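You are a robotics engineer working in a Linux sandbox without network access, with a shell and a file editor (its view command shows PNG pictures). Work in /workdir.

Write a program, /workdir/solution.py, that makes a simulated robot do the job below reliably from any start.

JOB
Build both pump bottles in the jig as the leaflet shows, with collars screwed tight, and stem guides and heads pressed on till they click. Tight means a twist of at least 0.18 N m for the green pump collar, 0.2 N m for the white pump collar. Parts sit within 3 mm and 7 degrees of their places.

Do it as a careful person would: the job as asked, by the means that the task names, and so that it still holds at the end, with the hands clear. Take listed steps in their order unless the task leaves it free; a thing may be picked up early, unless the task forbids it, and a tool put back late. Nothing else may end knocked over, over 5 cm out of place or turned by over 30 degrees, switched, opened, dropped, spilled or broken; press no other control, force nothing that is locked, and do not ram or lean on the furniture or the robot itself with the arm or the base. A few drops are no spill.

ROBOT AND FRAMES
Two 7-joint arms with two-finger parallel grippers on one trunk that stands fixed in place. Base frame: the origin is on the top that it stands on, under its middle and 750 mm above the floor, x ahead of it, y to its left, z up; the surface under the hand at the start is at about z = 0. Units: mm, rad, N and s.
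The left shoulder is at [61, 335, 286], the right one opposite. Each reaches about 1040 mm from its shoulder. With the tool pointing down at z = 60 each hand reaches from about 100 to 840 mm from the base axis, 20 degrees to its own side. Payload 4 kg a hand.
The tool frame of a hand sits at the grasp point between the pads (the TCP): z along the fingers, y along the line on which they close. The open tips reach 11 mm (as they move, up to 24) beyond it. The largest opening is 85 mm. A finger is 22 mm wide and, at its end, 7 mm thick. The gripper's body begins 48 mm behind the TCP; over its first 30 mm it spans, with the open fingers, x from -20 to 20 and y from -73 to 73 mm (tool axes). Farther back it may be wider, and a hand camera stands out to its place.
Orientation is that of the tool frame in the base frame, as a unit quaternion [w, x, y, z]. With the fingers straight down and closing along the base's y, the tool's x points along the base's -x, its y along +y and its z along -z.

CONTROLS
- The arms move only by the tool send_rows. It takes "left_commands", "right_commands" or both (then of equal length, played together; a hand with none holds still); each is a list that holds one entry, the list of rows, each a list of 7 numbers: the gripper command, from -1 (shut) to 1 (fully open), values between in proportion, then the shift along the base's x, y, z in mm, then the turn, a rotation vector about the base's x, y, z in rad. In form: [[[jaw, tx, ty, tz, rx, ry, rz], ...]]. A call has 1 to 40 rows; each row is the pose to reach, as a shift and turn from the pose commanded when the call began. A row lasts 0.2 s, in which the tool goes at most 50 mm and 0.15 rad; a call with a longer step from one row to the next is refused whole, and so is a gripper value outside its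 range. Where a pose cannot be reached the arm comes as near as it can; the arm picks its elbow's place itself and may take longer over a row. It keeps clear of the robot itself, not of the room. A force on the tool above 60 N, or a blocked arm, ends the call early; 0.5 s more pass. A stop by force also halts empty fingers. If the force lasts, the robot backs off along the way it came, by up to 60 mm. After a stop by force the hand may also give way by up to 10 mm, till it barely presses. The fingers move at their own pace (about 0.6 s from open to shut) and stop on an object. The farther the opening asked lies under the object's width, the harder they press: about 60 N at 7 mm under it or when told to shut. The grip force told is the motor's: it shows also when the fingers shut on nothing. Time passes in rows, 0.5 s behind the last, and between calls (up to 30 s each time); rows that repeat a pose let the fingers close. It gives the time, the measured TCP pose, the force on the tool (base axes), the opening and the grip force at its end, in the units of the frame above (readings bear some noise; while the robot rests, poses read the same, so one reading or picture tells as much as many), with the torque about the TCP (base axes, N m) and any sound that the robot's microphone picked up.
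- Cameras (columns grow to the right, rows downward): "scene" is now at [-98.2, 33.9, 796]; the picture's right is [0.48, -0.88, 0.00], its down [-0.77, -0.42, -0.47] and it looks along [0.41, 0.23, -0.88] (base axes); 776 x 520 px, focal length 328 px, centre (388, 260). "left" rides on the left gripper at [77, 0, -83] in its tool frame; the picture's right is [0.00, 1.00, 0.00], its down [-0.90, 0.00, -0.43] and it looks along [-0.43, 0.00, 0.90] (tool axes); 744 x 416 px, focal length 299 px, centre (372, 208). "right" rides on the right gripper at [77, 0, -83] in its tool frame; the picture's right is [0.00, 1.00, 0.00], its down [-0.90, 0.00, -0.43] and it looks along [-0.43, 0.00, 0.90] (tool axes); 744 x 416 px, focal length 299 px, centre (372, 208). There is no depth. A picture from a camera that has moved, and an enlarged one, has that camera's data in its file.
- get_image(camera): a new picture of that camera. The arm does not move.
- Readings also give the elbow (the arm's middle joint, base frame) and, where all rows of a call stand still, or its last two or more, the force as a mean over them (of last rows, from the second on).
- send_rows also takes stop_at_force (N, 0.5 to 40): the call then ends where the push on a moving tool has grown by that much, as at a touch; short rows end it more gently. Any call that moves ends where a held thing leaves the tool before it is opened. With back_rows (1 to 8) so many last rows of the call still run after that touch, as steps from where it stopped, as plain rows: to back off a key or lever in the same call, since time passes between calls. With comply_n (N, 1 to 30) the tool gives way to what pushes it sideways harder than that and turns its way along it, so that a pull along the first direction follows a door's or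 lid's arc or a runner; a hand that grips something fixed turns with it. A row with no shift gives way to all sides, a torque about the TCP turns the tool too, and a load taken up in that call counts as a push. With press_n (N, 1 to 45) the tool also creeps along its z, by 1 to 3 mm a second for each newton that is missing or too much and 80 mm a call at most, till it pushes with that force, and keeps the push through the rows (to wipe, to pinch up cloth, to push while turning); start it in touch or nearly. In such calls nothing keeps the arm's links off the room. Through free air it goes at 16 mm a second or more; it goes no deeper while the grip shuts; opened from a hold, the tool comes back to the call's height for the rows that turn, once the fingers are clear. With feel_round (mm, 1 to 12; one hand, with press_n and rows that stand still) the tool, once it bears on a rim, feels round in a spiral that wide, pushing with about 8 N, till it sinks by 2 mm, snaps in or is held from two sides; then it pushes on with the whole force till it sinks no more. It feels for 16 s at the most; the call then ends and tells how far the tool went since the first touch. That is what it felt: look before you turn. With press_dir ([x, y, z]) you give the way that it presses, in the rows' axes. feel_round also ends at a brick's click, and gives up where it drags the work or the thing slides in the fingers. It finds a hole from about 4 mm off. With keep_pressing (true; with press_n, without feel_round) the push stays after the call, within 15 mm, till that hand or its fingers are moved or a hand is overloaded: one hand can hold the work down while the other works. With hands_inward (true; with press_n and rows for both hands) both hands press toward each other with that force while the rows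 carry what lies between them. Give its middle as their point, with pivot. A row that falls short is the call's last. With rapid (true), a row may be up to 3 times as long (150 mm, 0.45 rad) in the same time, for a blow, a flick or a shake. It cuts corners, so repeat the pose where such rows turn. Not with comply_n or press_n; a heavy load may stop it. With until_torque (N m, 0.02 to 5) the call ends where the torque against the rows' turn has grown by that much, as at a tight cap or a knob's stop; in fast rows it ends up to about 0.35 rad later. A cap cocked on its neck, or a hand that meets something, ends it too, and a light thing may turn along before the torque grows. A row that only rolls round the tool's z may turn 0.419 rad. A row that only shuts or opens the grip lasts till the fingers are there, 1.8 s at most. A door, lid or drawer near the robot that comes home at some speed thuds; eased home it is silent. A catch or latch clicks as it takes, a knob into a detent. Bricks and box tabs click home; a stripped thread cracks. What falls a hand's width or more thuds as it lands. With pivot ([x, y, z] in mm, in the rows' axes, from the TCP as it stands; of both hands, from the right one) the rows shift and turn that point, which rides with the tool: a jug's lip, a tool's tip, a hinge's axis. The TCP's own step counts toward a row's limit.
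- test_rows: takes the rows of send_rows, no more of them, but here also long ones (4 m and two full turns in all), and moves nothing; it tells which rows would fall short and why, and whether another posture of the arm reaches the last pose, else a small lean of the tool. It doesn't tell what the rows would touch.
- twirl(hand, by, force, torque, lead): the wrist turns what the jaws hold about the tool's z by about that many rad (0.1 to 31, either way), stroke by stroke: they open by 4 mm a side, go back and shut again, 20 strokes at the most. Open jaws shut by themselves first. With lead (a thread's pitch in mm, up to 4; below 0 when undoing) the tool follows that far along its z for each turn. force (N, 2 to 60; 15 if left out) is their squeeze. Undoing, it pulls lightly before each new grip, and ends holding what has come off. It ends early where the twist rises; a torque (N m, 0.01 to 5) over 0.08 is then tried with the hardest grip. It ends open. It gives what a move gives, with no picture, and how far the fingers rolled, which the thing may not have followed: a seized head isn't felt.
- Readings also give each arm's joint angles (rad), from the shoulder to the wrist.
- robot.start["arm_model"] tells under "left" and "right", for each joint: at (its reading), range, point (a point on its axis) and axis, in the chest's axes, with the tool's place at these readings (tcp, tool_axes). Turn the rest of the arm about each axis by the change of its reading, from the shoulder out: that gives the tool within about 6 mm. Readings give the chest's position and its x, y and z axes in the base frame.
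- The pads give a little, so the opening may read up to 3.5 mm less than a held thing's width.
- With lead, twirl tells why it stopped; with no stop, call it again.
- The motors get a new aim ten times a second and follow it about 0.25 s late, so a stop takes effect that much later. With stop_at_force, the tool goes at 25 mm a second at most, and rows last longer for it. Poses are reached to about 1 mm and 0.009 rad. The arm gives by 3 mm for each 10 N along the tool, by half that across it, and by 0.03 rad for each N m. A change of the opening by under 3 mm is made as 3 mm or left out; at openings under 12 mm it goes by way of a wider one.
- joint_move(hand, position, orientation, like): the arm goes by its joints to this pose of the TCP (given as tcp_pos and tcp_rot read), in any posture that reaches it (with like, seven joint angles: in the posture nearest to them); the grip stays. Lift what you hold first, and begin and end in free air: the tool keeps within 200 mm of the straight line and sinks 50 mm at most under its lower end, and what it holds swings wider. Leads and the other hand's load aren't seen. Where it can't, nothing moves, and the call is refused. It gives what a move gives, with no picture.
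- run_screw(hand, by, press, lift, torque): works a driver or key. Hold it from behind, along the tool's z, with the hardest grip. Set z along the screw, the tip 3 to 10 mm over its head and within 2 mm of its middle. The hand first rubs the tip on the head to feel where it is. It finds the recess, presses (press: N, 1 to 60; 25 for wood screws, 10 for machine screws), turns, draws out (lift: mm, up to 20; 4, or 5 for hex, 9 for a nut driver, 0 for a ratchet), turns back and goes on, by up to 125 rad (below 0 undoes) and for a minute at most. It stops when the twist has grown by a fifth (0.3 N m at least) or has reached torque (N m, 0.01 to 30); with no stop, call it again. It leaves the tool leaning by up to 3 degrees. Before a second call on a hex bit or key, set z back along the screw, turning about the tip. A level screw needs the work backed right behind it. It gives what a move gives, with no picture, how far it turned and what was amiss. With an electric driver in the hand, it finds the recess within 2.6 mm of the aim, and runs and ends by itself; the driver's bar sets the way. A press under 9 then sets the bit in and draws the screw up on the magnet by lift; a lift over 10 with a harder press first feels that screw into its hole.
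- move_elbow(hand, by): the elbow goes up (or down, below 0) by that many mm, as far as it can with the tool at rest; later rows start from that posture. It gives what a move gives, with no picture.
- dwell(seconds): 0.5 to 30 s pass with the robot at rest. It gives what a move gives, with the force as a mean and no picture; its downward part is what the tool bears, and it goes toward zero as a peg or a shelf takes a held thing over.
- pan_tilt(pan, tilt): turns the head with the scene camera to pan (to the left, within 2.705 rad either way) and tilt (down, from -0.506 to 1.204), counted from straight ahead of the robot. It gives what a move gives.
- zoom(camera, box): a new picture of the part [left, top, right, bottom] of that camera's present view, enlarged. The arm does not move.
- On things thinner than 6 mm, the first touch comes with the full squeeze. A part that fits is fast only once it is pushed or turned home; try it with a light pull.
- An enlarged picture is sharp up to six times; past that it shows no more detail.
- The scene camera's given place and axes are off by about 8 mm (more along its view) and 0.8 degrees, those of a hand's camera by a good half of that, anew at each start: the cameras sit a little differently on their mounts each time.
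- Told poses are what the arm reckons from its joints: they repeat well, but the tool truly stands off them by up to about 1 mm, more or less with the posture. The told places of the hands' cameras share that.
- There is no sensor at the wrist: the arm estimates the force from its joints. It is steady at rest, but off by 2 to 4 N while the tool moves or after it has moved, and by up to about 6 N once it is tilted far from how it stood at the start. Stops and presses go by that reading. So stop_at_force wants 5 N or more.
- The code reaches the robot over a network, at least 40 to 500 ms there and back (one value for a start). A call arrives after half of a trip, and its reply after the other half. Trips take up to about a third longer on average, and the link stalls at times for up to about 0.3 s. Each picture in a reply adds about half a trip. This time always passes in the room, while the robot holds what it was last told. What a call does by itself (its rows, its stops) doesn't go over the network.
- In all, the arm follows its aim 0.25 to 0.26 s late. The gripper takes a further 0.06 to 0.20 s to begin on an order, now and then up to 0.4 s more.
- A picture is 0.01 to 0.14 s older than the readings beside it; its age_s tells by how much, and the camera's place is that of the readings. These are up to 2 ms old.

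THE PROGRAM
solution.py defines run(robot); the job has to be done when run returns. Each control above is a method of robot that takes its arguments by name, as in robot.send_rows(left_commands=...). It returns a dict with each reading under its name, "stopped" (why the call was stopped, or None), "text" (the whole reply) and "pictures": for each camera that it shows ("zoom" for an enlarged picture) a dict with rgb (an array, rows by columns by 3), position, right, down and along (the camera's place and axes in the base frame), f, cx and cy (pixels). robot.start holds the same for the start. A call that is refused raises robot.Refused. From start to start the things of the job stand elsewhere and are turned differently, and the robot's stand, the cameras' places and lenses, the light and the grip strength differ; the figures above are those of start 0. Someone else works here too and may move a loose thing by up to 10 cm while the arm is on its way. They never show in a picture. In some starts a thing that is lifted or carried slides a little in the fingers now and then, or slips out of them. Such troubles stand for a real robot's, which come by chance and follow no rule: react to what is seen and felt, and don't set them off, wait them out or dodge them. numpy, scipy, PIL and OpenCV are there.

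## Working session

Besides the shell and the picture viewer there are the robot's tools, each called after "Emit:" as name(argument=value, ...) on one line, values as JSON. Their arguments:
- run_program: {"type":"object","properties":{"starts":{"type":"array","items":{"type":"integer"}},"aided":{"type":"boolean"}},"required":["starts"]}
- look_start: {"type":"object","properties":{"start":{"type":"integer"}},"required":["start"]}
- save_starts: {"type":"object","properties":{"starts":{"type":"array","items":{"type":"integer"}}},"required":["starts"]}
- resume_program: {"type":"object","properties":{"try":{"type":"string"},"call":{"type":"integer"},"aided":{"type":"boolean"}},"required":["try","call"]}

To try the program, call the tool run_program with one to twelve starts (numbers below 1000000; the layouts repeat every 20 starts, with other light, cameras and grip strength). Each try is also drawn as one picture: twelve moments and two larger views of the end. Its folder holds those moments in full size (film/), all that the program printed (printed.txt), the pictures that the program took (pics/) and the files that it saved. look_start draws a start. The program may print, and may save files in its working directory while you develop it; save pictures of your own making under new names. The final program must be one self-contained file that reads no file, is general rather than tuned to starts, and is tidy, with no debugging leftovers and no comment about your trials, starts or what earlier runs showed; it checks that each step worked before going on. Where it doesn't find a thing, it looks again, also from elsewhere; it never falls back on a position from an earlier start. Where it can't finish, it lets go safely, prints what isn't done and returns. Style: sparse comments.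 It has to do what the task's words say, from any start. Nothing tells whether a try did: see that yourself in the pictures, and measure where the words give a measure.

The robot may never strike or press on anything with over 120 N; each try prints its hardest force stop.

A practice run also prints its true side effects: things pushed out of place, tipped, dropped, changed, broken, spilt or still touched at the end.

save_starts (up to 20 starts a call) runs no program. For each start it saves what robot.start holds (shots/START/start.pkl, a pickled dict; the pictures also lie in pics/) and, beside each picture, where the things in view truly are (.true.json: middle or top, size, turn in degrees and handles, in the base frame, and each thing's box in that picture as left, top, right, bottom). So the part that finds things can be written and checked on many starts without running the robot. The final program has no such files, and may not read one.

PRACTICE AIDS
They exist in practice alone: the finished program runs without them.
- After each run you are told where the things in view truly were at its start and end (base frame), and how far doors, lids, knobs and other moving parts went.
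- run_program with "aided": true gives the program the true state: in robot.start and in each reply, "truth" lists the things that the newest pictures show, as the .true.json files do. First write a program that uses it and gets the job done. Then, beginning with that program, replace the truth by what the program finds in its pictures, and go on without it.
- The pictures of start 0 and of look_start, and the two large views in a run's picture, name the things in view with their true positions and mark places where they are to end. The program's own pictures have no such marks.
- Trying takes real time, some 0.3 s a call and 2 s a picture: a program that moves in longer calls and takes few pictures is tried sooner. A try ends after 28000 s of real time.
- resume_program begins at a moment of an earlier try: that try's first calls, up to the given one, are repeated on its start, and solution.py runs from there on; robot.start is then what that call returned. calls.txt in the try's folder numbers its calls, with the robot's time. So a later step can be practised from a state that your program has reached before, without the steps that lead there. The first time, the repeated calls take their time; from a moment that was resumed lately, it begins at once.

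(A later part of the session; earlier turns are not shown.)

```bash
cd /workdir; grep -v "stops so far: 1'\]$" runs/003_start19/printed.txt | cut -c1-230 | head -42; grep reach runs/003_start19/printed.txt | cut -c1-300; python3 -c "
import pickle,cv2,numpy as np
L=pickle.load(open('runs/003_start19/log.pkl','rb'))
print([l['tag'] for l in L])
a=[l['pic']['rgb'][:,:,::-1] for l in L if l['tag'] in('top','side')]
cv2.imwrite('tmp/a.png',np.vstack([np.hstack(a[2*i:2*i+2]) for i in range(4)]))
a=[L[i]['pic']['rgb'][:,:,::-1] for i in (3,5,11,13,15,18)]
cv2.imwrite('tmp/b.png',np.vstack([np.hstack(a[2*i:2*i+2]) for i in range(3)]))
"
```

```text
 right t 2.0 pos [374.2, -200.6, 330.0] par -0.601 [ 0. -0.] F [4.1, 0.5, -0.1] T [0.0, 0.65, -0.15] gap 85.2 0.0 q [0.539, 0.073, 0.168, 1.71, -0.014, 1.36, 2.171] stop None
 left t 4.2 pos [399.8, 300.0, 300.3] par -0.801 [0. 0.] F [-0.7, 0.5, 0.1] T [-0.01, 0.02, 0.01] gap 85.2 0.1 q [0.436, 0.094, 0.389, 1.789, -0.037, 1.267, -2.377] stop None
want [279.84 244.8  241.  ]
calL left t 6.0 pos [279.0, 245.5, 240.4] par -0.799 [0. 0.] F [0.3, 0.1, -0.3] T [0.08, 0.16, 0.1] gap 85.2 0.0 q [0.581, -0.101, 0.197, 2.183, 0.023, 1.056, -2.738] stop None
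want [267.5  240.01 241.  ]
calL left t 8.4 pos [268.4, 239.6, 241.4] par -1.599 [-0. -0.] F [0.0, 0.3, -0.8] T [-0.02, 0.15, 0.07] gap 85.2 0.1 q [0.646, -0.124, 0.215, 2.199, 0.03, 1.061, -1.988] stop None
want [255.46 245.52 241.  ]
calL left t 10.9 pos [255.3, 245.6, 240.8] par -2.399 [-0. -0.] F [0.4, -0.5, 0.0] T [0.21, 0.12, 0.08] gap 85.2 0.0 q [0.78, -0.169, 0.319, 2.232, 0.059, 1.07, -1.236] stop None
want [251.   256.97 241.  ]
calL left t 13.4 pos [250.9, 256.7, 241.2] par -3.148 [-0.  0.] F [-0.9, -0.2, -0.8] T [0.05, -0.17, 0.15] gap 85.2 0.0 q [0.862, -0.202, 0.41, 2.25, 0.091, 1.079, -0.497] stop None
want [235.   256.95 162.6 ]
calL left t 15.0 pos [235.0, 257.6, 162.5] par -3.136 [0. 0.] F [0.9, -1.1, 0.4] T [0.15, 0.3, 0.13] gap 85.2 0.1 q [0.841, -0.061, 0.435, 2.468, 0.042, 0.737, -0.445] stop None
want [311.88 256.96 197.97]
calL left t 17.0 pos [312.1, 256.1, 198.1] par -3.135 [-0.    0.39] F [-0.2, -0.5, -1.4] T [-0.01, 0.05, -0.01] gap 85.2 0.1 q [0.609, 0.353, 0.548, 1.948, -0.213, 1.297, 0.04] stop None
want [243.   190.06 188.22]
calL left t 19.3 pos [242.7, 190.7, 187.8] par -3.146 [ 0.41 -0.  ] F [-0.8, 0.7, -0.9] T [-0.02, 0.14, 0.15] gap 85.2 0.1 q [1.506, 0.26, 0.667, 2.145, 0.124, 1.098, -0.902] stop None
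want [243.   323.87 188.25]
calL left t 22.8 pos [242.2, 322.9, 187.8] par -3.135 [-0.38  0.01] F [1.3, -0.8, 0.3] T [0.14, 0.05, -0.1] gap 85.2 0.0 q [1.246, -0.56, 1.325, 2.424, 0.204, 0.897, -0.103] stop stopped in row 6 (left hand): the arm was blocked (
    TEXT: ['the left upper arm leant on something, up to 50 N', 'stops so far: 1', 'stopped in row 6 (left hand): the arm was blocked (upper arm on something outside); the commanded pose is now the measured one']
want [256.89 269.87 241.  ]
calL left t 25.5 pos [256.8, 270.0, 240.6] par -4.0 [ 0.01 -0.  ] F [0.8, -0.7, 0.1] T [0.1, 0.27, -0.04] gap 85.2 0.1 q [1.464, -0.346, 0.869, 2.258, 0.297, 1.129, 0.103] stop None
want [267.79 274.   241.  ]
calL left t 28.0 pos [268.0, 274.1, 241.3] par -4.701 [-0.    0.01] F [-0.1, -0.5, -0.7] T [-0.04, 0.01, -0.01] gap 85.2 0.0 q [1.738, -0.482, 1.026, 2.238, 0.429, 1.203, 0.63] stop None
want [267.59 290.   162.6 ]
calL left t 29.6 pos [266.9, 290.4, 163.0] par -4.698 [-0.  0.] F [-0.5, -0.7, 0.5] T [0.1, 0.05, 0.19] gap 85.2 0.1 q [1.909, -0.45, 1.372, 2.435, 0.579, 0.894, 0.607] stop None
gap85 left t 31.3 pos [267.1, 290.3, 163.2] par -4.697 [-0.  0.] F [-0.8, -0.7, 0.1] T [0.13, 0.04, 0.18] gap 85.2 0.0 q [1.906, -0.45, 1.367, 2.436, 0.579, 0.89, 0.604] stop None
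gap60 left t 33.3 pos [267.1, 290.3, 163.1] par -4.697 [-0.  0.] F [-0.8, -0.8, 0.2] T [0.15, 0.03, 0.17] gap 60.4 0.0 q [1.906, -0.45, 1.367, 2.436, 0.581, 0.89, 0.606] stop None
gap40 left t 35.1 pos [267.1, 290.3, 163.1] par -4.697 [-0.  0.] F [-0.9, -0.7, 0.1] T [0.15, 0.02, 0.17] gap 40.4 0.0 q [1.906, -0.45, 1.367, 2.436, 0.581, 0.89, 0.606] stop None
gap20 left t 37.0 pos [267.1, 290.3, 163.1] par -4.697 [-0.  0.] F [-0.9, -0.7, 0.0] T [0.14, 0.02, 0.17] gap 20.4 0.2 q [1.906, -0.45, 1.367, 2.436, 0.581, 0.89, 0.606] stop None
gap0 left t 39.0 pos [267.1, 290.4, 163.1] par -4.697 [-0.  0.] F [-0.9, -0.8, 0.0] T [0.15, 0.03, 0.17] gap 0.0 41.1 q [1.906, -0.45, 1.368, 2.436, 0.581, 0.89, 0.606] stop None
want [281.   267.95 241.  ]
calR right t 51.8 pos [280.4, 267.2, 240.2] par 0.696 [-0.   -0.01] F [1.6, -0.9, 1.1] T [0.12, 0.3, 0.03] gap 85.2 0.1 q [1.147, 0.887, -0.227, 0.712, 0.183, 1.559, 2.545] stop None
want [285. 257. 241.]
calR right t 54.8 pos [285.4, 257.9, 241.7] par 0.002 [ 0.   -0.01] F [1.5, -0.5, 2.4] T [-0.12, 0.11, -0.28] gap 85.2 0.1 q [1.164, 0.85, -0.115, 0.766, 0.091, 1.525, 1.899] stop None
want [301.  257.  162.6]
calR right t 56.5 pos [300.8, 257.2, 163.0] par 0.002 [0. 0.] F [1.2, 0.6, 0.9] T [-0.09, 0.05, -0.18] gap 85.2 0.0 q [1.129, 0.906, -0.127, 0.911, 0.101, 1.33, 1.913] stop None
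want [293.   190.1  188.24]
calR right t 58.5 pos [292.6, 190.4, 188.7] par -0.002 [ 0.4 -0. ] F [0.3, -1.6, -0.1] T [0.38, -0.02, -0.06] gap 85.2 0.1 q [0.853, 0.529, -0.281, 1.667, -0.077, 0.607, 2.122] stop None
want [241.88 205.88 193.85]
calR right t 60.4 pos [242.8, 205.9, 193.1] par 0.0 [ 0.3  -0.29] F [0.0, -0.3, -1.2] T [0.13, 0.09, -0.03] gap 85.2 0.2 q [1.417, 0.492, 0.086, 1.693, 0.3, 0.621, 1.578] stop None
want [279.84 244.8  241.  ]
calR right t 63.0 pos [278.5, 244.6, 240.7] par -0.803 [-0.01 -0.  ] F [1.6, -1.5, 0.4] T [0.24, 0.29, -0.21] gap 85.2 0.2 q [1.26, 0.803, 0.14, 0.859, -0.098, 1.489, 1.185] stop None
    TEXT: ['right hand out of reach, approached as far as the arm can: row 1 (row 1: joint 4 at its end (1 is at the shoulder); short by 23.0 mm and 0.0 rad)', 'stops so far: 1']
['calL', 'calL', 'calL', 'calL', 'calL', 'calL', 'calL', 'calL', 'calL', 'calL', 'calL', 'fing', 'fing', 'fing', 'fing', 'fing', 'calR', 'calR', 'calR', 'calR', 'calR', 'calR', 'calR', 'calR', 'calR', 'calR', 'calR', 'top', 'side', 'side', 'side', 'side', 'side', 'side', 'side']
```

View /workdir/tmp/a.png

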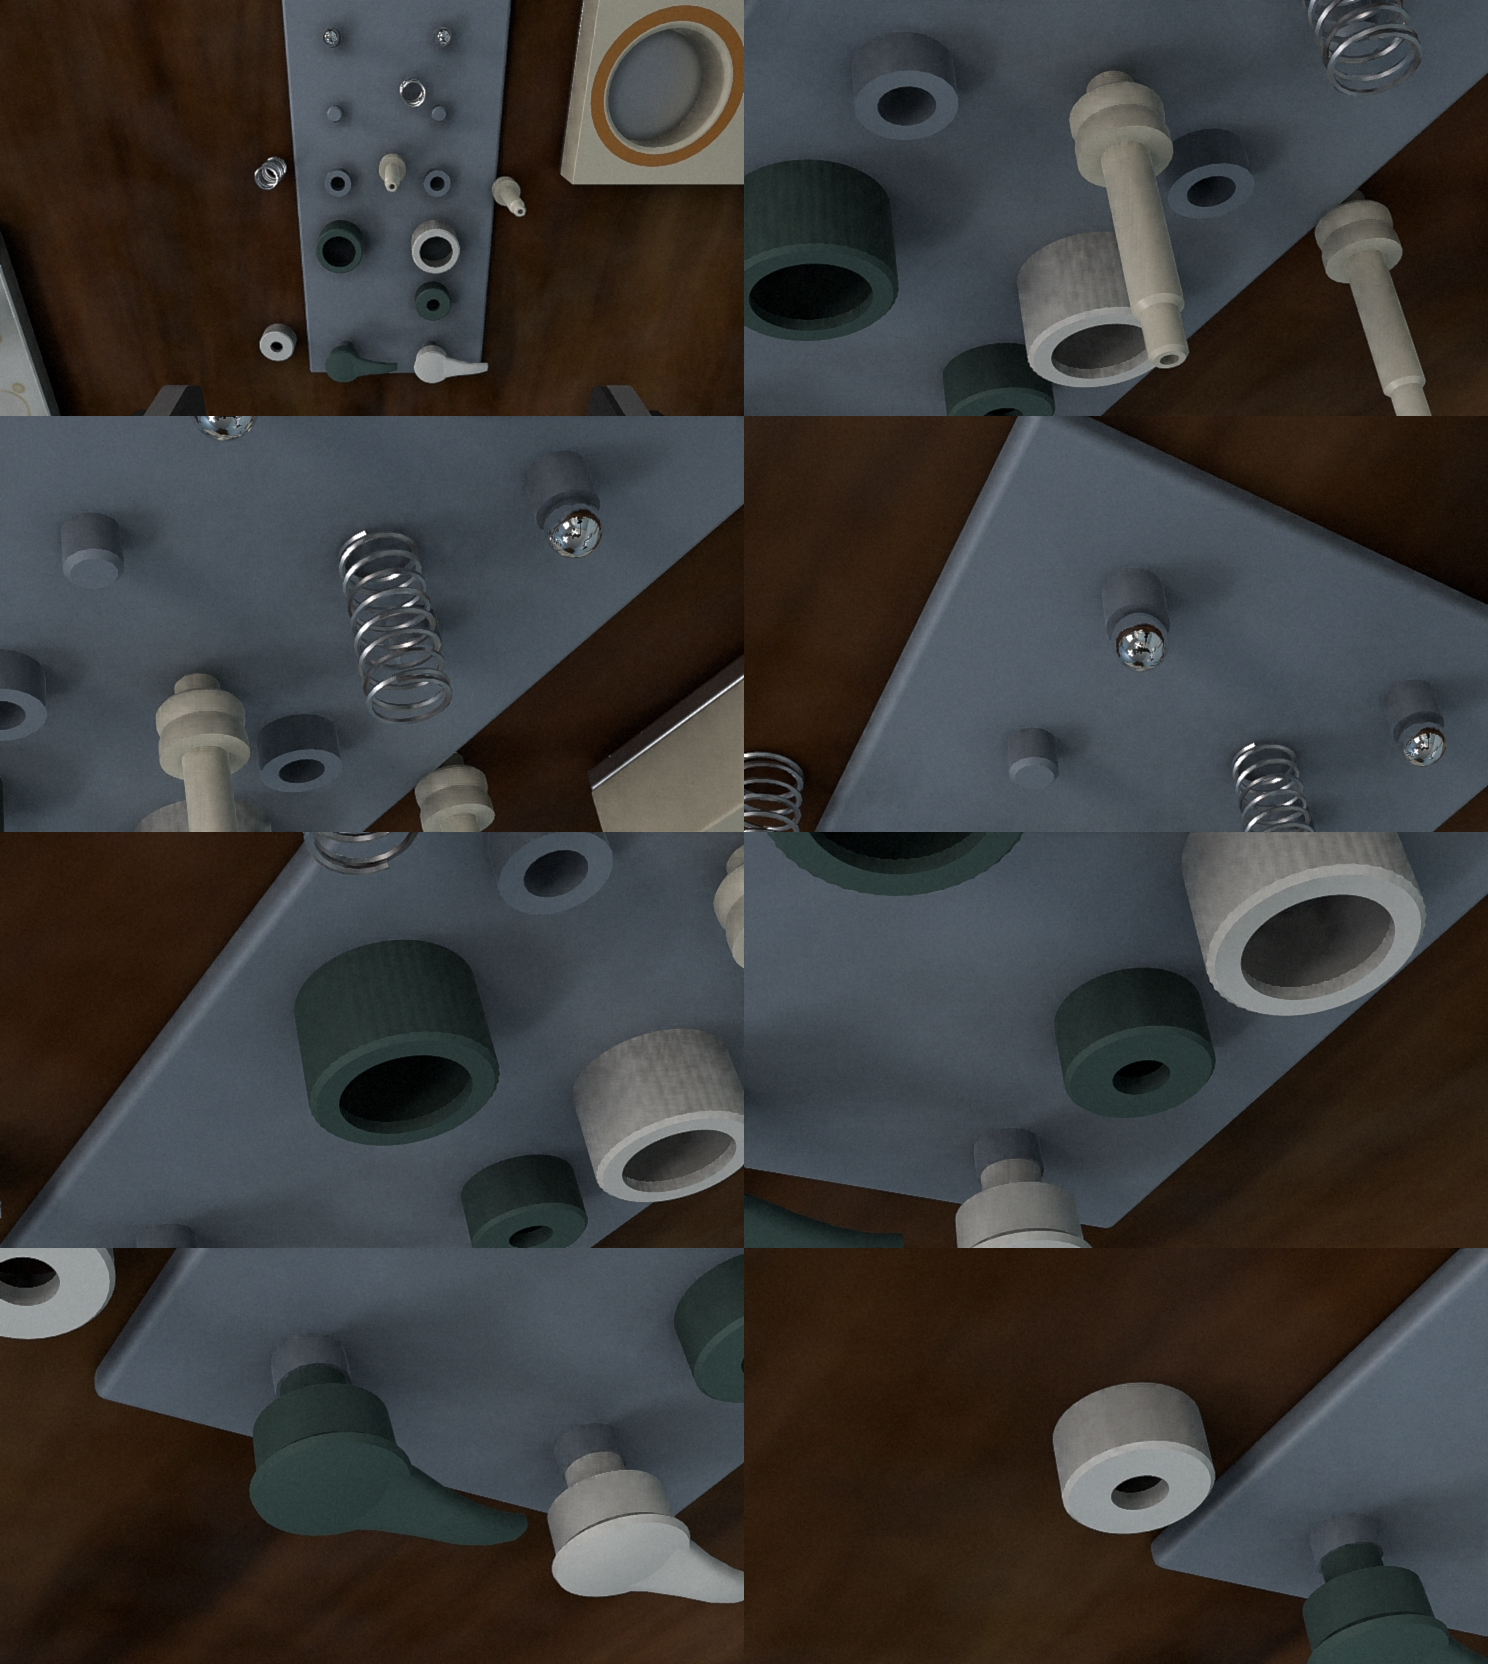

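View /workdir/tmp/b.png

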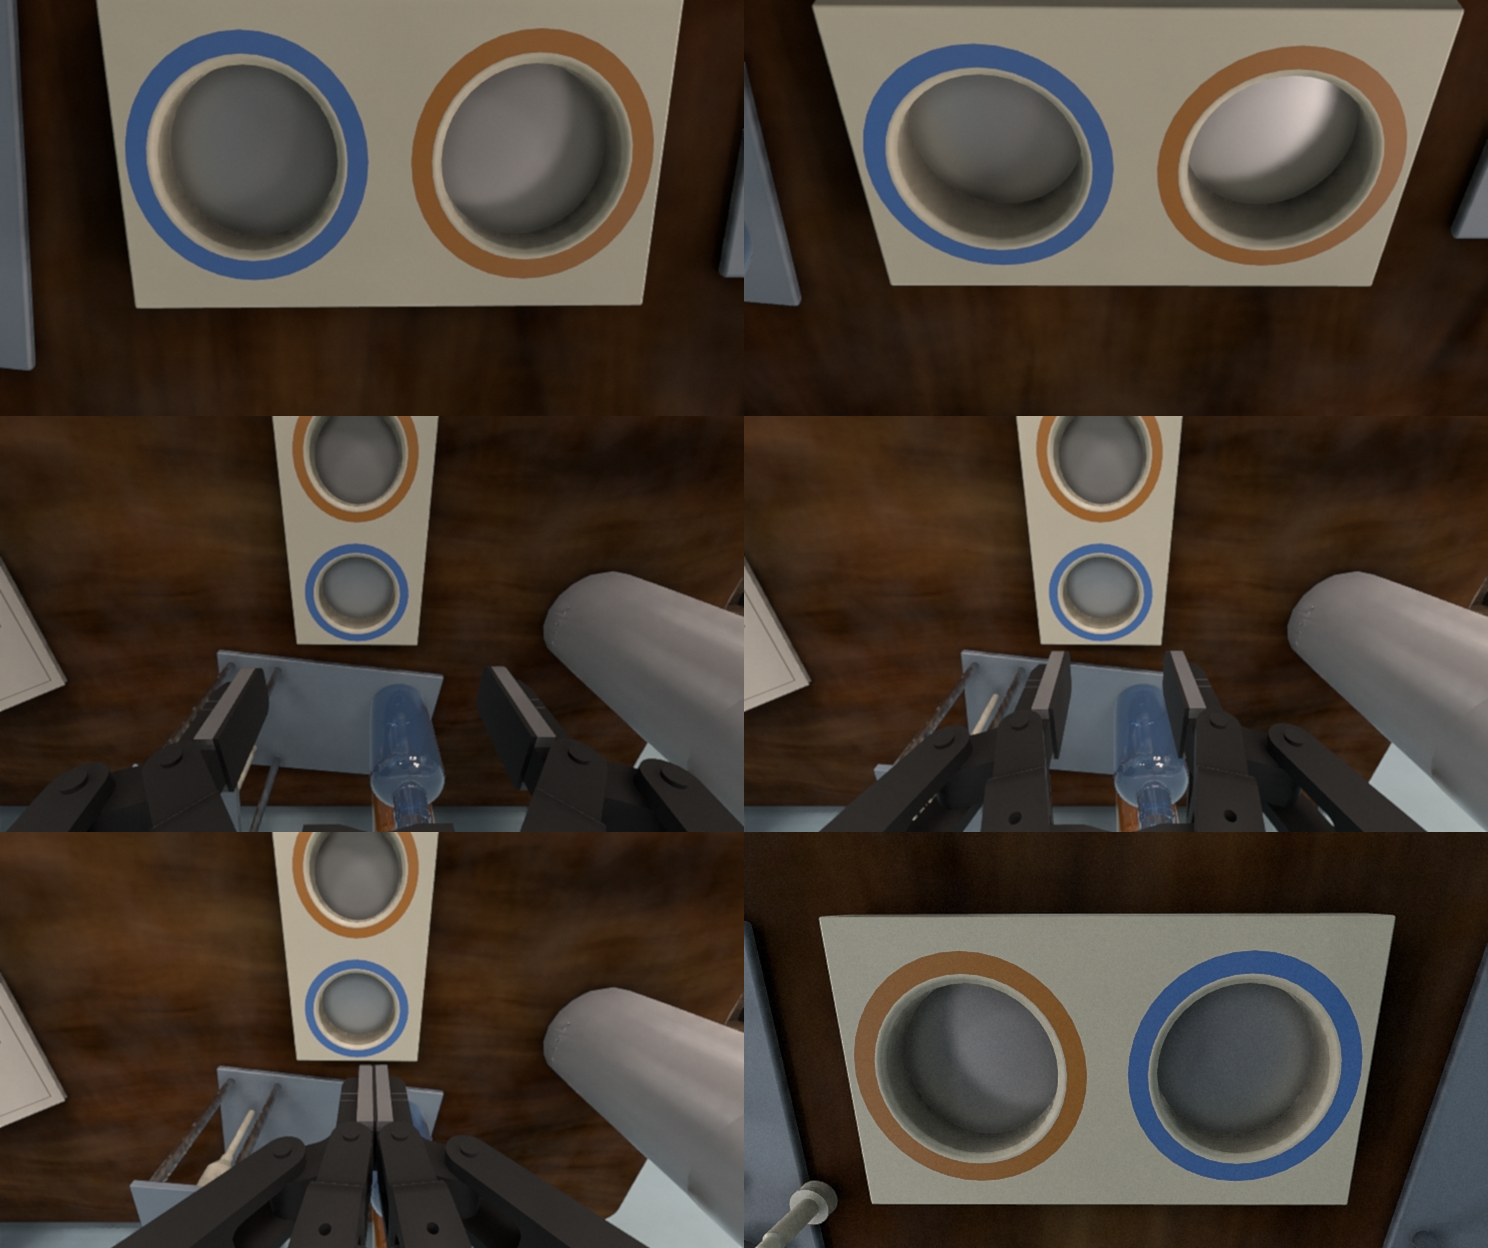

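```bash
cd /workdir; cat > tmp/cal.py <<'E'
import pickle,cv2,numpy as np,sys
from scipy.optimize import least_squares
from scipy.spatial.transform import Rotation as Ro
from scipy.ndimage import map_coordinates
np.set_printoptions(precision=2,suppress=True,linewidth=200)
L=pickle.load(open('runs/003_start19/log.pkl','rb'))
def rv(v): return Ro.from_rotvec(v).as_matrix()
def ring_pts(pic):
    im=cv2.GaussianBlur(pic['rgb'].astype('f4'),(0,0),1)
    b=(im[...,2]-im[...,0])/(im.sum(2)+20); out=[]
    hsv=cv2.cvtColor(im.astype('u1'),cv2.COLOR_RGB2HSV)
    for m in [(b>0.18),(b<-0.2)&(im[...,0]>90)]:
        m=cv2.morphologyEx(m.astype('u1'),cv2.MORPH_OPEN,np.ones((3,3)))
        cs,_=cv2.findContours(m,cv2.RETR_EXTERNAL,cv2.CHAIN_APPROX_NONE)
        c=max(cs,key=cv2.contourArea)[:,0].astype('f4')
        (x,y),(a,bb),t=cv2.fitEllipse(c); t=np.radians(t)
        th=np.linspace(0,2*np.pi,120,endpoint=False)
        Rm=np.array([[np.cos(t),-np.sin(t)],[np.sin(t),np.cos(t)]])
        P=np.stack([a/2*np.cos(th),bb/2*np.sin(th)],1)@Rm.T+[x,y]
        N=np.stack([bb*np.cos(th),a*np.sin(th)],1)@Rm.T; N/=np.linalg.norm(N,axis=1)[:,None]
        s=np.arange(-4,4.01,.25); Q=P[:,None]+s[None,:,None]*N[:,None]
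        pr=np.stack([map_coordinates(im[...,k],[Q[...,1],Q[...,0]],order=1,mode='nearest') for k in range(3)],-1)
        d=pr[:,-1]-pr[:,0]; w=((pr-pr[:,:1])*d[:,None]).sum(2)/(d*d).sum(1)[:,None]
        e=4-np.trapezoid(w,s,axis=1)
        E=P+e[:,None]*N; ok=(E[:,0]>6)&(E[:,0]<738)&(E[:,1]>6)&(E[:,1]<410)
        out.append(E[ok]+.5)
    return out
for tag,h in(('calL','left'),('calR','right')):
  V=[l for l in L if l['tag']==tag]
  D=[(l,ring_pts(l['pic'])) for l in V]
  for l in V:
    p=l['pic']; s=l['state']; q=s[h+'_tcp_rot']; R=Ro.from_quat(q[1:]+q[:1]).as_matrix()
    C=np.stack([p['right'],p['down'],p['along']],1)
    print('   mount',R.T@(p['position']-s[h+'_tcp_pos']),(R.T@C)[:,2]*100)
  for mode in ['cam','cam+f','tcp']:
    def res(x,per=False):
        o=[]
        for l,rp in D:
            p=l['pic']; s=l['state']
            C=np.stack([p['right'],p['down'],p['along']],1); U,_,W=np.linalg.svd(C); C=U@W; c=p['position']
            if mode=='tcp':
                M=np.array([[0,1,0],[-.9033,0,-.429],[-.429,0,.9033]]).T
                c=np.array(s[h+'_tcp_pos'])+C@M.T@[77,0,-83]
            c=c+C@x[:3]; C=C@rv(x[3:6]/100)
            f=p['f']*(1+(x[12] if mode=='cam+f' else 0)/100)
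            oo=[]
            for k in range(2):
                d=np.c_[(rp[k]-[p['cx'],p['cy']])/f,np.ones(len(rp[k]))]@C.T
                X=c+d*((x[10]-c[2])/d[:,2])[:,None]
                oo.append(np.linalg.norm(X[:,:2]-x[6+2*k:8+2*k],axis=1)-x[11])
            o.append(np.concatenate(oo))
        return o if per else np.concatenate(o)
    r=least_squares(res,[0,0,0,0,0,0,268,304,268,210,30,40,0],loss='soft_l1',f_scale=.3)
    print(tag,mode,r.x,'rms',np.array([np.sqrt(np.mean(o**2)) for o in res(r.x,True)]))
E
python3 tmp/cal.py
```

```text
   mount [ 77.08   0.06 -82.6 ] [-43.04   0.18  90.26]
   mount [ 76.91  -0.44 -82.8 ] [-43.04  -0.14  90.27]
   mount [ 76.19  -0.83 -83.26] [-42.97  -0.    90.3 ]
   mount [ 76.4   -0.26 -82.8 ] [-43.05   0.07  90.26]
   mount [ 76.37  -0.27 -82.9 ] [-42.99   0.    90.29]
   mount [ 76.49  -0.22 -82.2 ] [-43.13  -0.08  90.22]
   mount [ 76.87   0.14 -83.24] [-43.24   0.06  90.16]
   mount [ 76.41   0.12 -82.83] [-43.12  -0.17  90.23]
   mount [ 76.39  -0.1  -82.89] [-43.04   0.32  90.27]
   mount [ 77.05   0.56 -82.58] [-43.05   0.16  90.25]
   mount [ 77.2    0.73 -82.8 ] [-43.07  -0.1   90.25]
calL cam [ -0.99   4.05   3.8    0.08   0.5    1.09 277.53 296.26 276.9  203.53  31.7   38.87   0.  ] rms [0.57 1.99 1.44 0.41 0.25 0.35 0.42 2.59 1.04 1.08 0.99]
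calL cam+f [ -0.65   3.43   6.89   1.32   0.36   1.07 276.92 294.13 276.39 206.47  31.23  36.71   5.15] rms [0.61 1.89 1.26 0.54 0.35 0.44 0.55 2.34 0.88 0.96 0.9 ]
calL tcp [ -1.41   3.82   3.63  -0.1    0.94   0.22 277.69 296.23 278.03 203.47  31.97  38.89   0.  ] rms [0.49 2.02 1.55 0.35 0.27 0.29 0.53 2.6  1.06 1.   0.95]
   mount [ 77.85  -0.76 -83.68] [-43.05   0.2   90.25]
   mount [ 77.4   -0.78 -83.37] [-42.86  -0.04  90.35]
   mount [ 77.47  -1.38 -82.15] [-42.92  -0.1   90.32]
   mount [ 76.74  -2.03 -82.93] [-42.68  -0.21  90.43]
   mount [ 78.14  -0.68 -83.12] [-43.19  -0.06  90.2 ]
   mount [ 76.28  -1.31 -83.  ] [-42.87   0.22  90.35]
   mount [ 76.23   0.53 -83.39] [-42.89  -0.18  90.34]
   mount [ 75.82   0.16 -83.06] [-43.09  -0.04  90.24]
   mount [ 76.46   0.75 -83.05] [-43.08   0.21  90.24]
   mount [ 77.29   1.03 -83.21] [-43.13   0.09  90.23]
   mount [ 77.52   0.93 -83.79] [-43.22   0.09  90.18]
calR cam [ -0.15   1.12  -1.04   0.42  -1.17  -0.14 278.22 296.51 278.41 203.12  33.17  39.39   0.  ] rms [0.17 0.19 0.2  0.23 0.23 1.91 2.86 1.66 0.16 1.83 1.66]
calR cam+f [ -0.17   1.11  -1.2    0.85  -1.18   0.05 278.11 295.82 278.13 203.99  32.93  38.73   1.95] rms [0.2  0.18 0.21 0.26 0.24 1.93 2.81 1.6  0.2  1.77 1.61]
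calR tcp [ -1.05  -0.13   3.11   0.12  -1.06   0.64 278.87 296.51 278.29 205.09  34.99  38.55   0.  ] rms [0.19 0.17 0.4  0.29 0.39 1.85 2.89 1.63 0.22 1.81 1.78]
```

```bash
cd /workdir; cat > tmp/cal.py <<'E'
import pickle,cv2,numpy as np,sys
from scipy.optimize import least_squares
from scipy.spatial.transform import Rotation as Ro
from scipy.ndimage import map_coordinates
np.set_printoptions(precision=2,suppress=True,linewidth=200)
L=pickle.load(open('runs/003_start19/log.pkl','rb'))
def rv(v): return Ro.from_rotvec(v).as_matrix()
def ring_pts(pic):
    im=cv2.GaussianBlur(pic['rgb'].astype('f4'),(0,0),1)
    b=(im[...,2]-im[...,0])/(im.sum(2)+20); out=[]
    for m in [(b>0.18),(b<-0.2)&(im[...,0]>90)]:
        m=cv2.morphologyEx(m.astype('u1'),cv2.MORPH_OPEN,np.ones((3,3)))
        cs,_=cv2.findContours(m,cv2.RETR_EXTERNAL,cv2.CHAIN_APPROX_NONE)
        c=max(cs,key=cv2.contourArea)[:,0].astype('f4')
        c=c[(c[:,0]>3)&(c[:,0]<740)&(c[:,1]>3)&(c[:,1]<412)]
        (x,y),(a,bb),t=cv2.fitEllipse(c); t=np.radians(t)
        th=np.linspace(0,2*np.pi,120,endpoint=False)
        Rm=np.array([[np.cos(t),-np.sin(t)],[np.sin(t),np.cos(t)]])
        P=np.stack([a/2*np.cos(th),bb/2*np.sin(th)],1)@Rm.T+[x,y]
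        N=np.stack([bb*np.cos(th),a*np.sin(th)],1)@Rm.T; N/=np.linalg.norm(N,axis=1)[:,None]
        s=np.arange(-4,4.01,.25); Q=P[:,None]+s[None,:,None]*N[:,None]
        pr=np.stack([map_coordinates(im[...,k],[Q[...,1],Q[...,0]],order=1,mode='nearest') for k in range(3)],-1)
        d=pr[:,-1]-pr[:,0]; w=((pr-pr[:,:1])*d[:,None]).sum(2)/((d*d).sum(1)[:,None]+1e-6)
        e=4-np.trapezoid(w,s,axis=1)
        E=P+e[:,None]*N; ok=(E[:,0]>6)&(E[:,0]<738)&(E[:,1]>6)&(E[:,1]<410)&(abs(e)<3)
        out.append(E[ok]+.5)
    return out
for tag,h in(('calL','left'),('calR','right')):
  V=[l for l in L if l['tag']==tag]
  D=[(l,ring_pts(l['pic'])) for l in V]
  for mode in ['cam','cam+f','tcp','cam+k']:
    def res(x,per=False):
        o=[]
        for l,rp in D:
            p=l['pic']; s=l['state']
            C=np.stack([p['right'],p['down'],p['along']],1); U,_,W=np.linalg.svd(C); C=U@W; c=p['position']
            if mode=='tcp':
                M=np.array([[0,1,0],[-.9033,0,-.429],[-.429,0,.9033]]).T
                c=np.array(s[h+'_tcp_pos'])+C@M.T@[77,0,-83]
            c=c+C@x[:3]; C=C@rv(x[3:6]/100)
            f=p['f']*(1+(x[12] if mode=='cam+f' else 0)/100)
            oo=[]
            for k in range(2):
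                n=(rp[k]-[p['cx'],p['cy']])/f
                if mode=='cam+k': n=n*(1+x[12]/100*(n*n).sum(1))[:,None]
                d=np.c_[n,np.ones(len(rp[k]))]@C.T
                X=c+d*((x[10]-c[2])/d[:,2])[:,None]
                oo.append(np.linalg.norm(X[:,:2]-x[6+2*k:8+2*k],axis=1)-x[11])
            o.append(np.concatenate(oo))
        return o if per else np.concatenate(o)
    r=least_squares(res,[0,0,0,0,0,0,278,296,278,203,30,40,0],loss='soft_l1',f_scale=.3)
    print(tag,mode,r.x,'rms',np.array([np.sqrt(np.mean(o**2)) for o in res(r.x,True)]))
E
python3 tmp/cal.py
```

```text
calL cam [ -0.87   4.03   2.65  -0.     0.58   0.69 277.44 296.47 277.23 203.4   31.57  39.13   0.  ] rms [0.38 2.25 1.26 0.32 0.18 0.28 0.36 2.64 0.95 1.06 0.98]
calL cam+f [ -0.66   3.69   4.46   0.77   0.48   0.68 277.06 295.15 276.89 205.22  31.3   37.78   3.17] rms [0.42 2.18 1.15 0.4  0.24 0.33 0.42 2.46 0.86 0.99 0.92]
calL tcp [ -1.25   3.75   2.62  -0.19   1.02  -0.27 277.52 296.44 278.42 203.35  31.85  39.12   0.  ] rms [0.3  2.28 1.38 0.26 0.27 0.23 0.49 2.65 0.95 0.94 0.92]
calL cam+k [ -0.87   4.03   2.7   -0.     0.57   0.69 277.44 296.47 277.23 203.41  31.57  39.12   0.05] rms [0.38 2.25 1.26 0.32 0.18 0.28 0.36 2.64 0.95 1.06 0.98]
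calR cam [ -0.01   1.16  -2.59   0.31  -1.25   0.02 278.35 296.72 278.32 202.86  33.19  39.64   0.  ] rms [0.14 0.14 0.14 0.22 0.23 1.55 2.56 1.39 0.12 1.36 1.37]
calR cam+f [ -0.01   1.17  -2.7    0.45  -1.26   0.08 278.31 296.49 278.23 203.15  33.11  39.42   0.66] rms [0.15 0.13 0.14 0.23 0.23 1.56 2.55 1.37 0.13 1.33 1.35]
calR tcp [ -1.06  -0.04   1.01  -0.02  -1.1    0.8  279.01 296.81 278.24 204.74  34.96  38.88   0.  ] rms [0.15 0.14 0.3  0.28 0.39 1.5  2.64 1.38 0.16 1.36 1.48]
calR cam+k [ -0.01   1.17  -2.66   0.36  -1.25   0.01 278.32 296.64 278.32 202.96  33.14  39.56  -1.47] rms [0.14 0.15 0.15 0.21 0.23 1.5  2.53 1.4  0.1  1.37 1.37]
```

```bash
cd /workdir; cat > tmp/cal.py <<'E'
import pickle,cv2,numpy as np,sys
from scipy.optimize import least_squares
from scipy.spatial.transform import Rotation as Ro
from scipy.ndimage import map_coordinates
np.set_printoptions(precision=2,suppress=True,linewidth=200)
L=pickle.load(open(sys.argv[1],'rb'))
def rv(v): return Ro.from_rotvec(v).as_matrix()
def pose(l,h,x,mode):
    p=l['pic']; s=l['state']
    C=np.stack([p['right'],p['down'],p['along']],1); U,_,W=np.linalg.svd(C); C=U@W; c=p['position']
    if mode=='tcp':
        M=np.array([[0,1,0],[-.9033,0,-.429],[-.429,0,.9033]]).T
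        c=np.array(s[h+'_tcp_pos'])+C@M.T@[77,0,-83]
    return c+C@x[:3], C@rv(x[3:6]/100)
def edges(l,c,C,x,w):
    p=l['pic']; im=cv2.GaussianBlur(p['rgb'].astype('f4'),(0,0),1)
    b=(im[...,2]-im[...,0])/(im.sum(2)+20); out=[]
    th=np.linspace(0,2*np.pi,120,endpoint=False); s=np.linspace(-w,w,81)
    for k in range(2):
        r=x[11]+s
        X=np.stack([x[6+2*k]+np.cos(th)[:,None]*r,x[7+2*k]+np.sin(th)[:,None]*r,x[10]+0*th[:,None]*r],-1)
        q=(X-c)@C; Q=q[...,:2]/q[...,2:]*p['f']+[p['cx']-.5,p['cy']-.5]
        pr=np.stack([map_coordinates(im[...,j],[Q[...,1],Q[...,0]],order=1,mode='nearest') for j in range(3)],-1)
        d=np.array([1,.6,0]) if k==0 else np.array([0,.6,1])
        g=np.gradient(cv2.GaussianBlur(pr@d,(0,1),sigmaX=.25/(s[1]-s[0])),axis=1)
        bb=(pr[...,2]-pr[...,0])/(pr.sum(2)+20)
        i=g.argmax(1); i=np.clip(i,1,79); a=np.arange(120)
        dl=.5*(g[a,i-1]-g[a,i+1])/(g[a,i-1]-2*g[a,i]+g[a,i+1]-1e-9)
        E=Q[a,i]+(Q[a,i+1]-Q[a,i])*dl[:,None]
        ok=(E[:,0]>6)&(E[:,0]<738)&(E[:,1]>6)&(E[:,1]<410)&(g[a,i]>.6*np.median(g[a,i]))&(abs(dl)<1)
        out.append(E[ok]+.5)
    return out
for tag,h,x0 in(('calL','left',[-1,4,2.6,0,.6,.7]),('calR','right',[0,1,-2.6,.3,-1.2,0])):
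  V=[l for l in L if l['tag']==tag]
  x=np.array(x0+[278,296.5,278,203,32,39.5,0.])
  for mode,w in [('cam',4),('cam',2),('cam',1.5),('cam+f',0),('tcp',0),('cam+k',0)]:
    if w: D=[(l,edges(l,*pose(l,h,x,'cam'),x,w)) for l in V]
    def res(x,per=False):
        o=[]
        for l,rp in D:
            p=l['pic']; c,C=pose(l,h,x,mode)
            f=p['f']*(1+(x[12] if mode=='cam+f' else 0)/100)
            oo=[]
            for k in range(2):
                n=(rp[k]-[p['cx'],p['cy']])/f
                if mode=='cam+k': n=n*(1+x[12]/100*(n*n).sum(1))[:,None]
                d=np.c_[n,np.ones(len(rp[k]))]@C.T
                X=c+d*((x[10]-c[2])/d[:,2])[:,None]
                oo.append(np.linalg.norm(X[:,:2]-x[6+2*k:8+2*k],axis=1)-x[11])
            o.append(np.concatenate(oo))
        return o if per else np.concatenate(o)
    r=least_squares(res,x,loss='soft_l1',f_scale=.3)
    if w: x=r.x
    print(tag,mode,r.x,'rms',np.array([np.sqrt(np.mean(o**2)) for o in res(r.x,True)]))
E
python3 tmp/cal.py runs/003_start19/log.pkl
```

```text
calL cam [ -1.26   4.45  -0.55  -0.11   0.68   0.68 277.66 296.83 277.43 202.94  31.81  39.78   0.  ] rms [0.16 0.21 0.17 0.25 0.15 0.31 0.25 0.13 0.09 0.3  0.15]
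calL cam [ -1.26   4.46  -0.56  -0.1    0.68   0.67 277.66 296.83 277.43 202.94  31.81  39.78   0.  ] rms [0.16 0.21 0.18 0.25 0.16 0.31 0.25 0.13 0.09 0.3  0.15]
calL cam [ -1.26   4.46  -0.55  -0.1    0.68   0.67 277.66 296.83 277.43 202.94  31.81  39.78   0.  ] rms [0.16 0.21 0.18 0.25 0.16 0.31 0.25 0.13 0.09 0.3  0.15]
calL cam+f [ -1.3    4.54  -0.78  -0.26   0.7    0.64 277.71 297.1  277.52 202.57  31.9   40.05  -0.67] rms [0.16 0.2  0.16 0.25 0.15 0.32 0.26 0.14 0.08 0.29 0.13]
calL tcp [ -1.59   3.87  -0.16  -0.35   0.92   0.27 278.05 296.71 278.28 203.01  32.    39.7    0.  ] rms [0.41 0.23 0.16 0.15 0.19 0.23 0.44 0.07 0.18 0.11 0.22]
calL cam+k [ -1.28   4.55  -1.43  -0.11   0.66   0.77 277.71 296.88 277.38 202.85  31.81  39.83  -1.01] rms [0.16 0.21 0.16 0.24 0.15 0.31 0.26 0.13 0.08 0.3  0.11]
calR cam [  0.24   1.23  -5.12   0.16  -1.44   0.39 278.56 297.01 278.12 202.4   33.11  40.11   0.  ] rms [0.14 0.12 0.07 0.19 0.22 0.13 0.26 0.14 0.12 0.13 0.17]
calR cam [  0.24   1.23  -5.09   0.16  -1.43   0.35 278.55 297.01 278.14 202.41  33.12  40.11   0.  ] rms [0.14 0.12 0.08 0.19 0.22 0.13 0.26 0.14 0.12 0.13 0.17]
calR cam [  0.24   1.24  -5.09   0.16  -1.43   0.35 278.55 297.01 278.14 202.41  33.12  40.11   0.  ] rms [0.14 0.12 0.08 0.19 0.22 0.13 0.26 0.14 0.12 0.13 0.17]
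calR cam+f [  0.23   1.24  -4.83  -0.03  -1.41   0.25 278.6  297.33 278.28 202.    33.24  40.42  -0.96] rms [0.12 0.13 0.07 0.19 0.23 0.13 0.24 0.12 0.12 0.14 0.17]
calR tcp [ -1.29   0.13  -1.69  -0.16  -0.87   0.27 278.78 297.19 278.57 204.36  35.03  39.36   0.  ] rms [0.18 0.1  0.2  0.3  0.38 0.19 0.59 0.13 0.05 0.18 0.37]
calR cam+k [  0.24   1.25  -5.2    0.19  -1.43   0.35 278.54 296.97 278.13 202.46  33.09  40.07  -0.88] rms [0.13 0.12 0.07 0.19 0.23 0.13 0.25 0.12 0.12 0.14 0.17]
```

```bash
cd /workdir
cat > tmp/col.py <<'E'
import pickle,cv2,numpy as np
L=pickle.load(open('runs/003_start19/log.pkl','rb'))
S=[l for l in L if l['tag'] in('top','side')]
def feat(rgb):
    im=np.log(cv2.GaussianBlur(rgb.astype('f4'),(0,0),1.2)+8)
    return im[...,0]-im[...,1], im[...,2]-im[...,1], im[...,1]
o=[]
for i in (0,1,2,5):
    a,b,l=feat(S[i]['pic']['rgb'])
    o.append(np.hstack([np.clip(128+300*a,0,255),np.clip(128+300*b,0,255)]))
cv2.imwrite('tmp/a.png',np.vstack(o))
def st(i,x,y,n):
    p=S[i]['pic']['rgb'][y-3:y+4,x-3:x+4].reshape(-1,3).astype(float); m=p.mean(0); print(n,m.round(),p.std(0).round(1),np.round([np.log((m[0]+8)/(m[1]+8)),np.log((m[2]+8)/(m[1]+8))],2))
st(0,600,170,'jig');st(0,150,200,'table');st(0,380,60,'board');st(1,385,220,'piston');st(1,370,160,'piston top');st(1,310,280,'white side');st(1,298,350,'white top');st(1,70,220,'green side');st(1,70,332,'green top');st(1,260,200,'board sh');st(5,360,140,'green top');st(5,390,160,'hole');st(5,570,130,'white hole')
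E
python3 tmp/col.py
```

```text
jig [137. 136. 123.] [1.5 1.6 1.5] [ 0.01 -0.09]
table [44. 29. 19.] [2.  2.3 2. ] [ 0.33 -0.35]
board [ 81.  91. 100.] [2.  1.9 1.8] [-0.1   0.09]
piston [141. 136. 125.] [3.  3.1 3.5] [ 0.03 -0.09]
piston top [141. 136. 123.] [3.2 3.  3.3] [ 0.03 -0.09]
white side [110. 110. 107.] [2.7 2.3 2.2] [ 0.   -0.02]
white top [135. 138. 137.] [1.4 1.6 1.8] [-0.02 -0.01]
green side [32. 42. 40.] [2.5 2.1 2.6] [-0.24 -0.05]
green top [38. 52. 50.] [5.6 6.7 6.9] [-0.27 -0.03]
board sh [69. 77. 84.] [1.7 2.  1.9] [-0.1   0.08]
green top [45. 52. 57.] [11.8 11.6 14.4] [-0.13  0.07]
hole [24. 32. 31.] [1.9 1.7 1.9] [-0.24 -0.05]
white hole [44. 44. 43.] [3.2 3.2 3. ] [-0.01 -0.03][ WARN:0@0.103] global loadsave.cpp:1063 imwrite_ Unsupported depth image for selected encoder is fallbacked to CV_8U.
```

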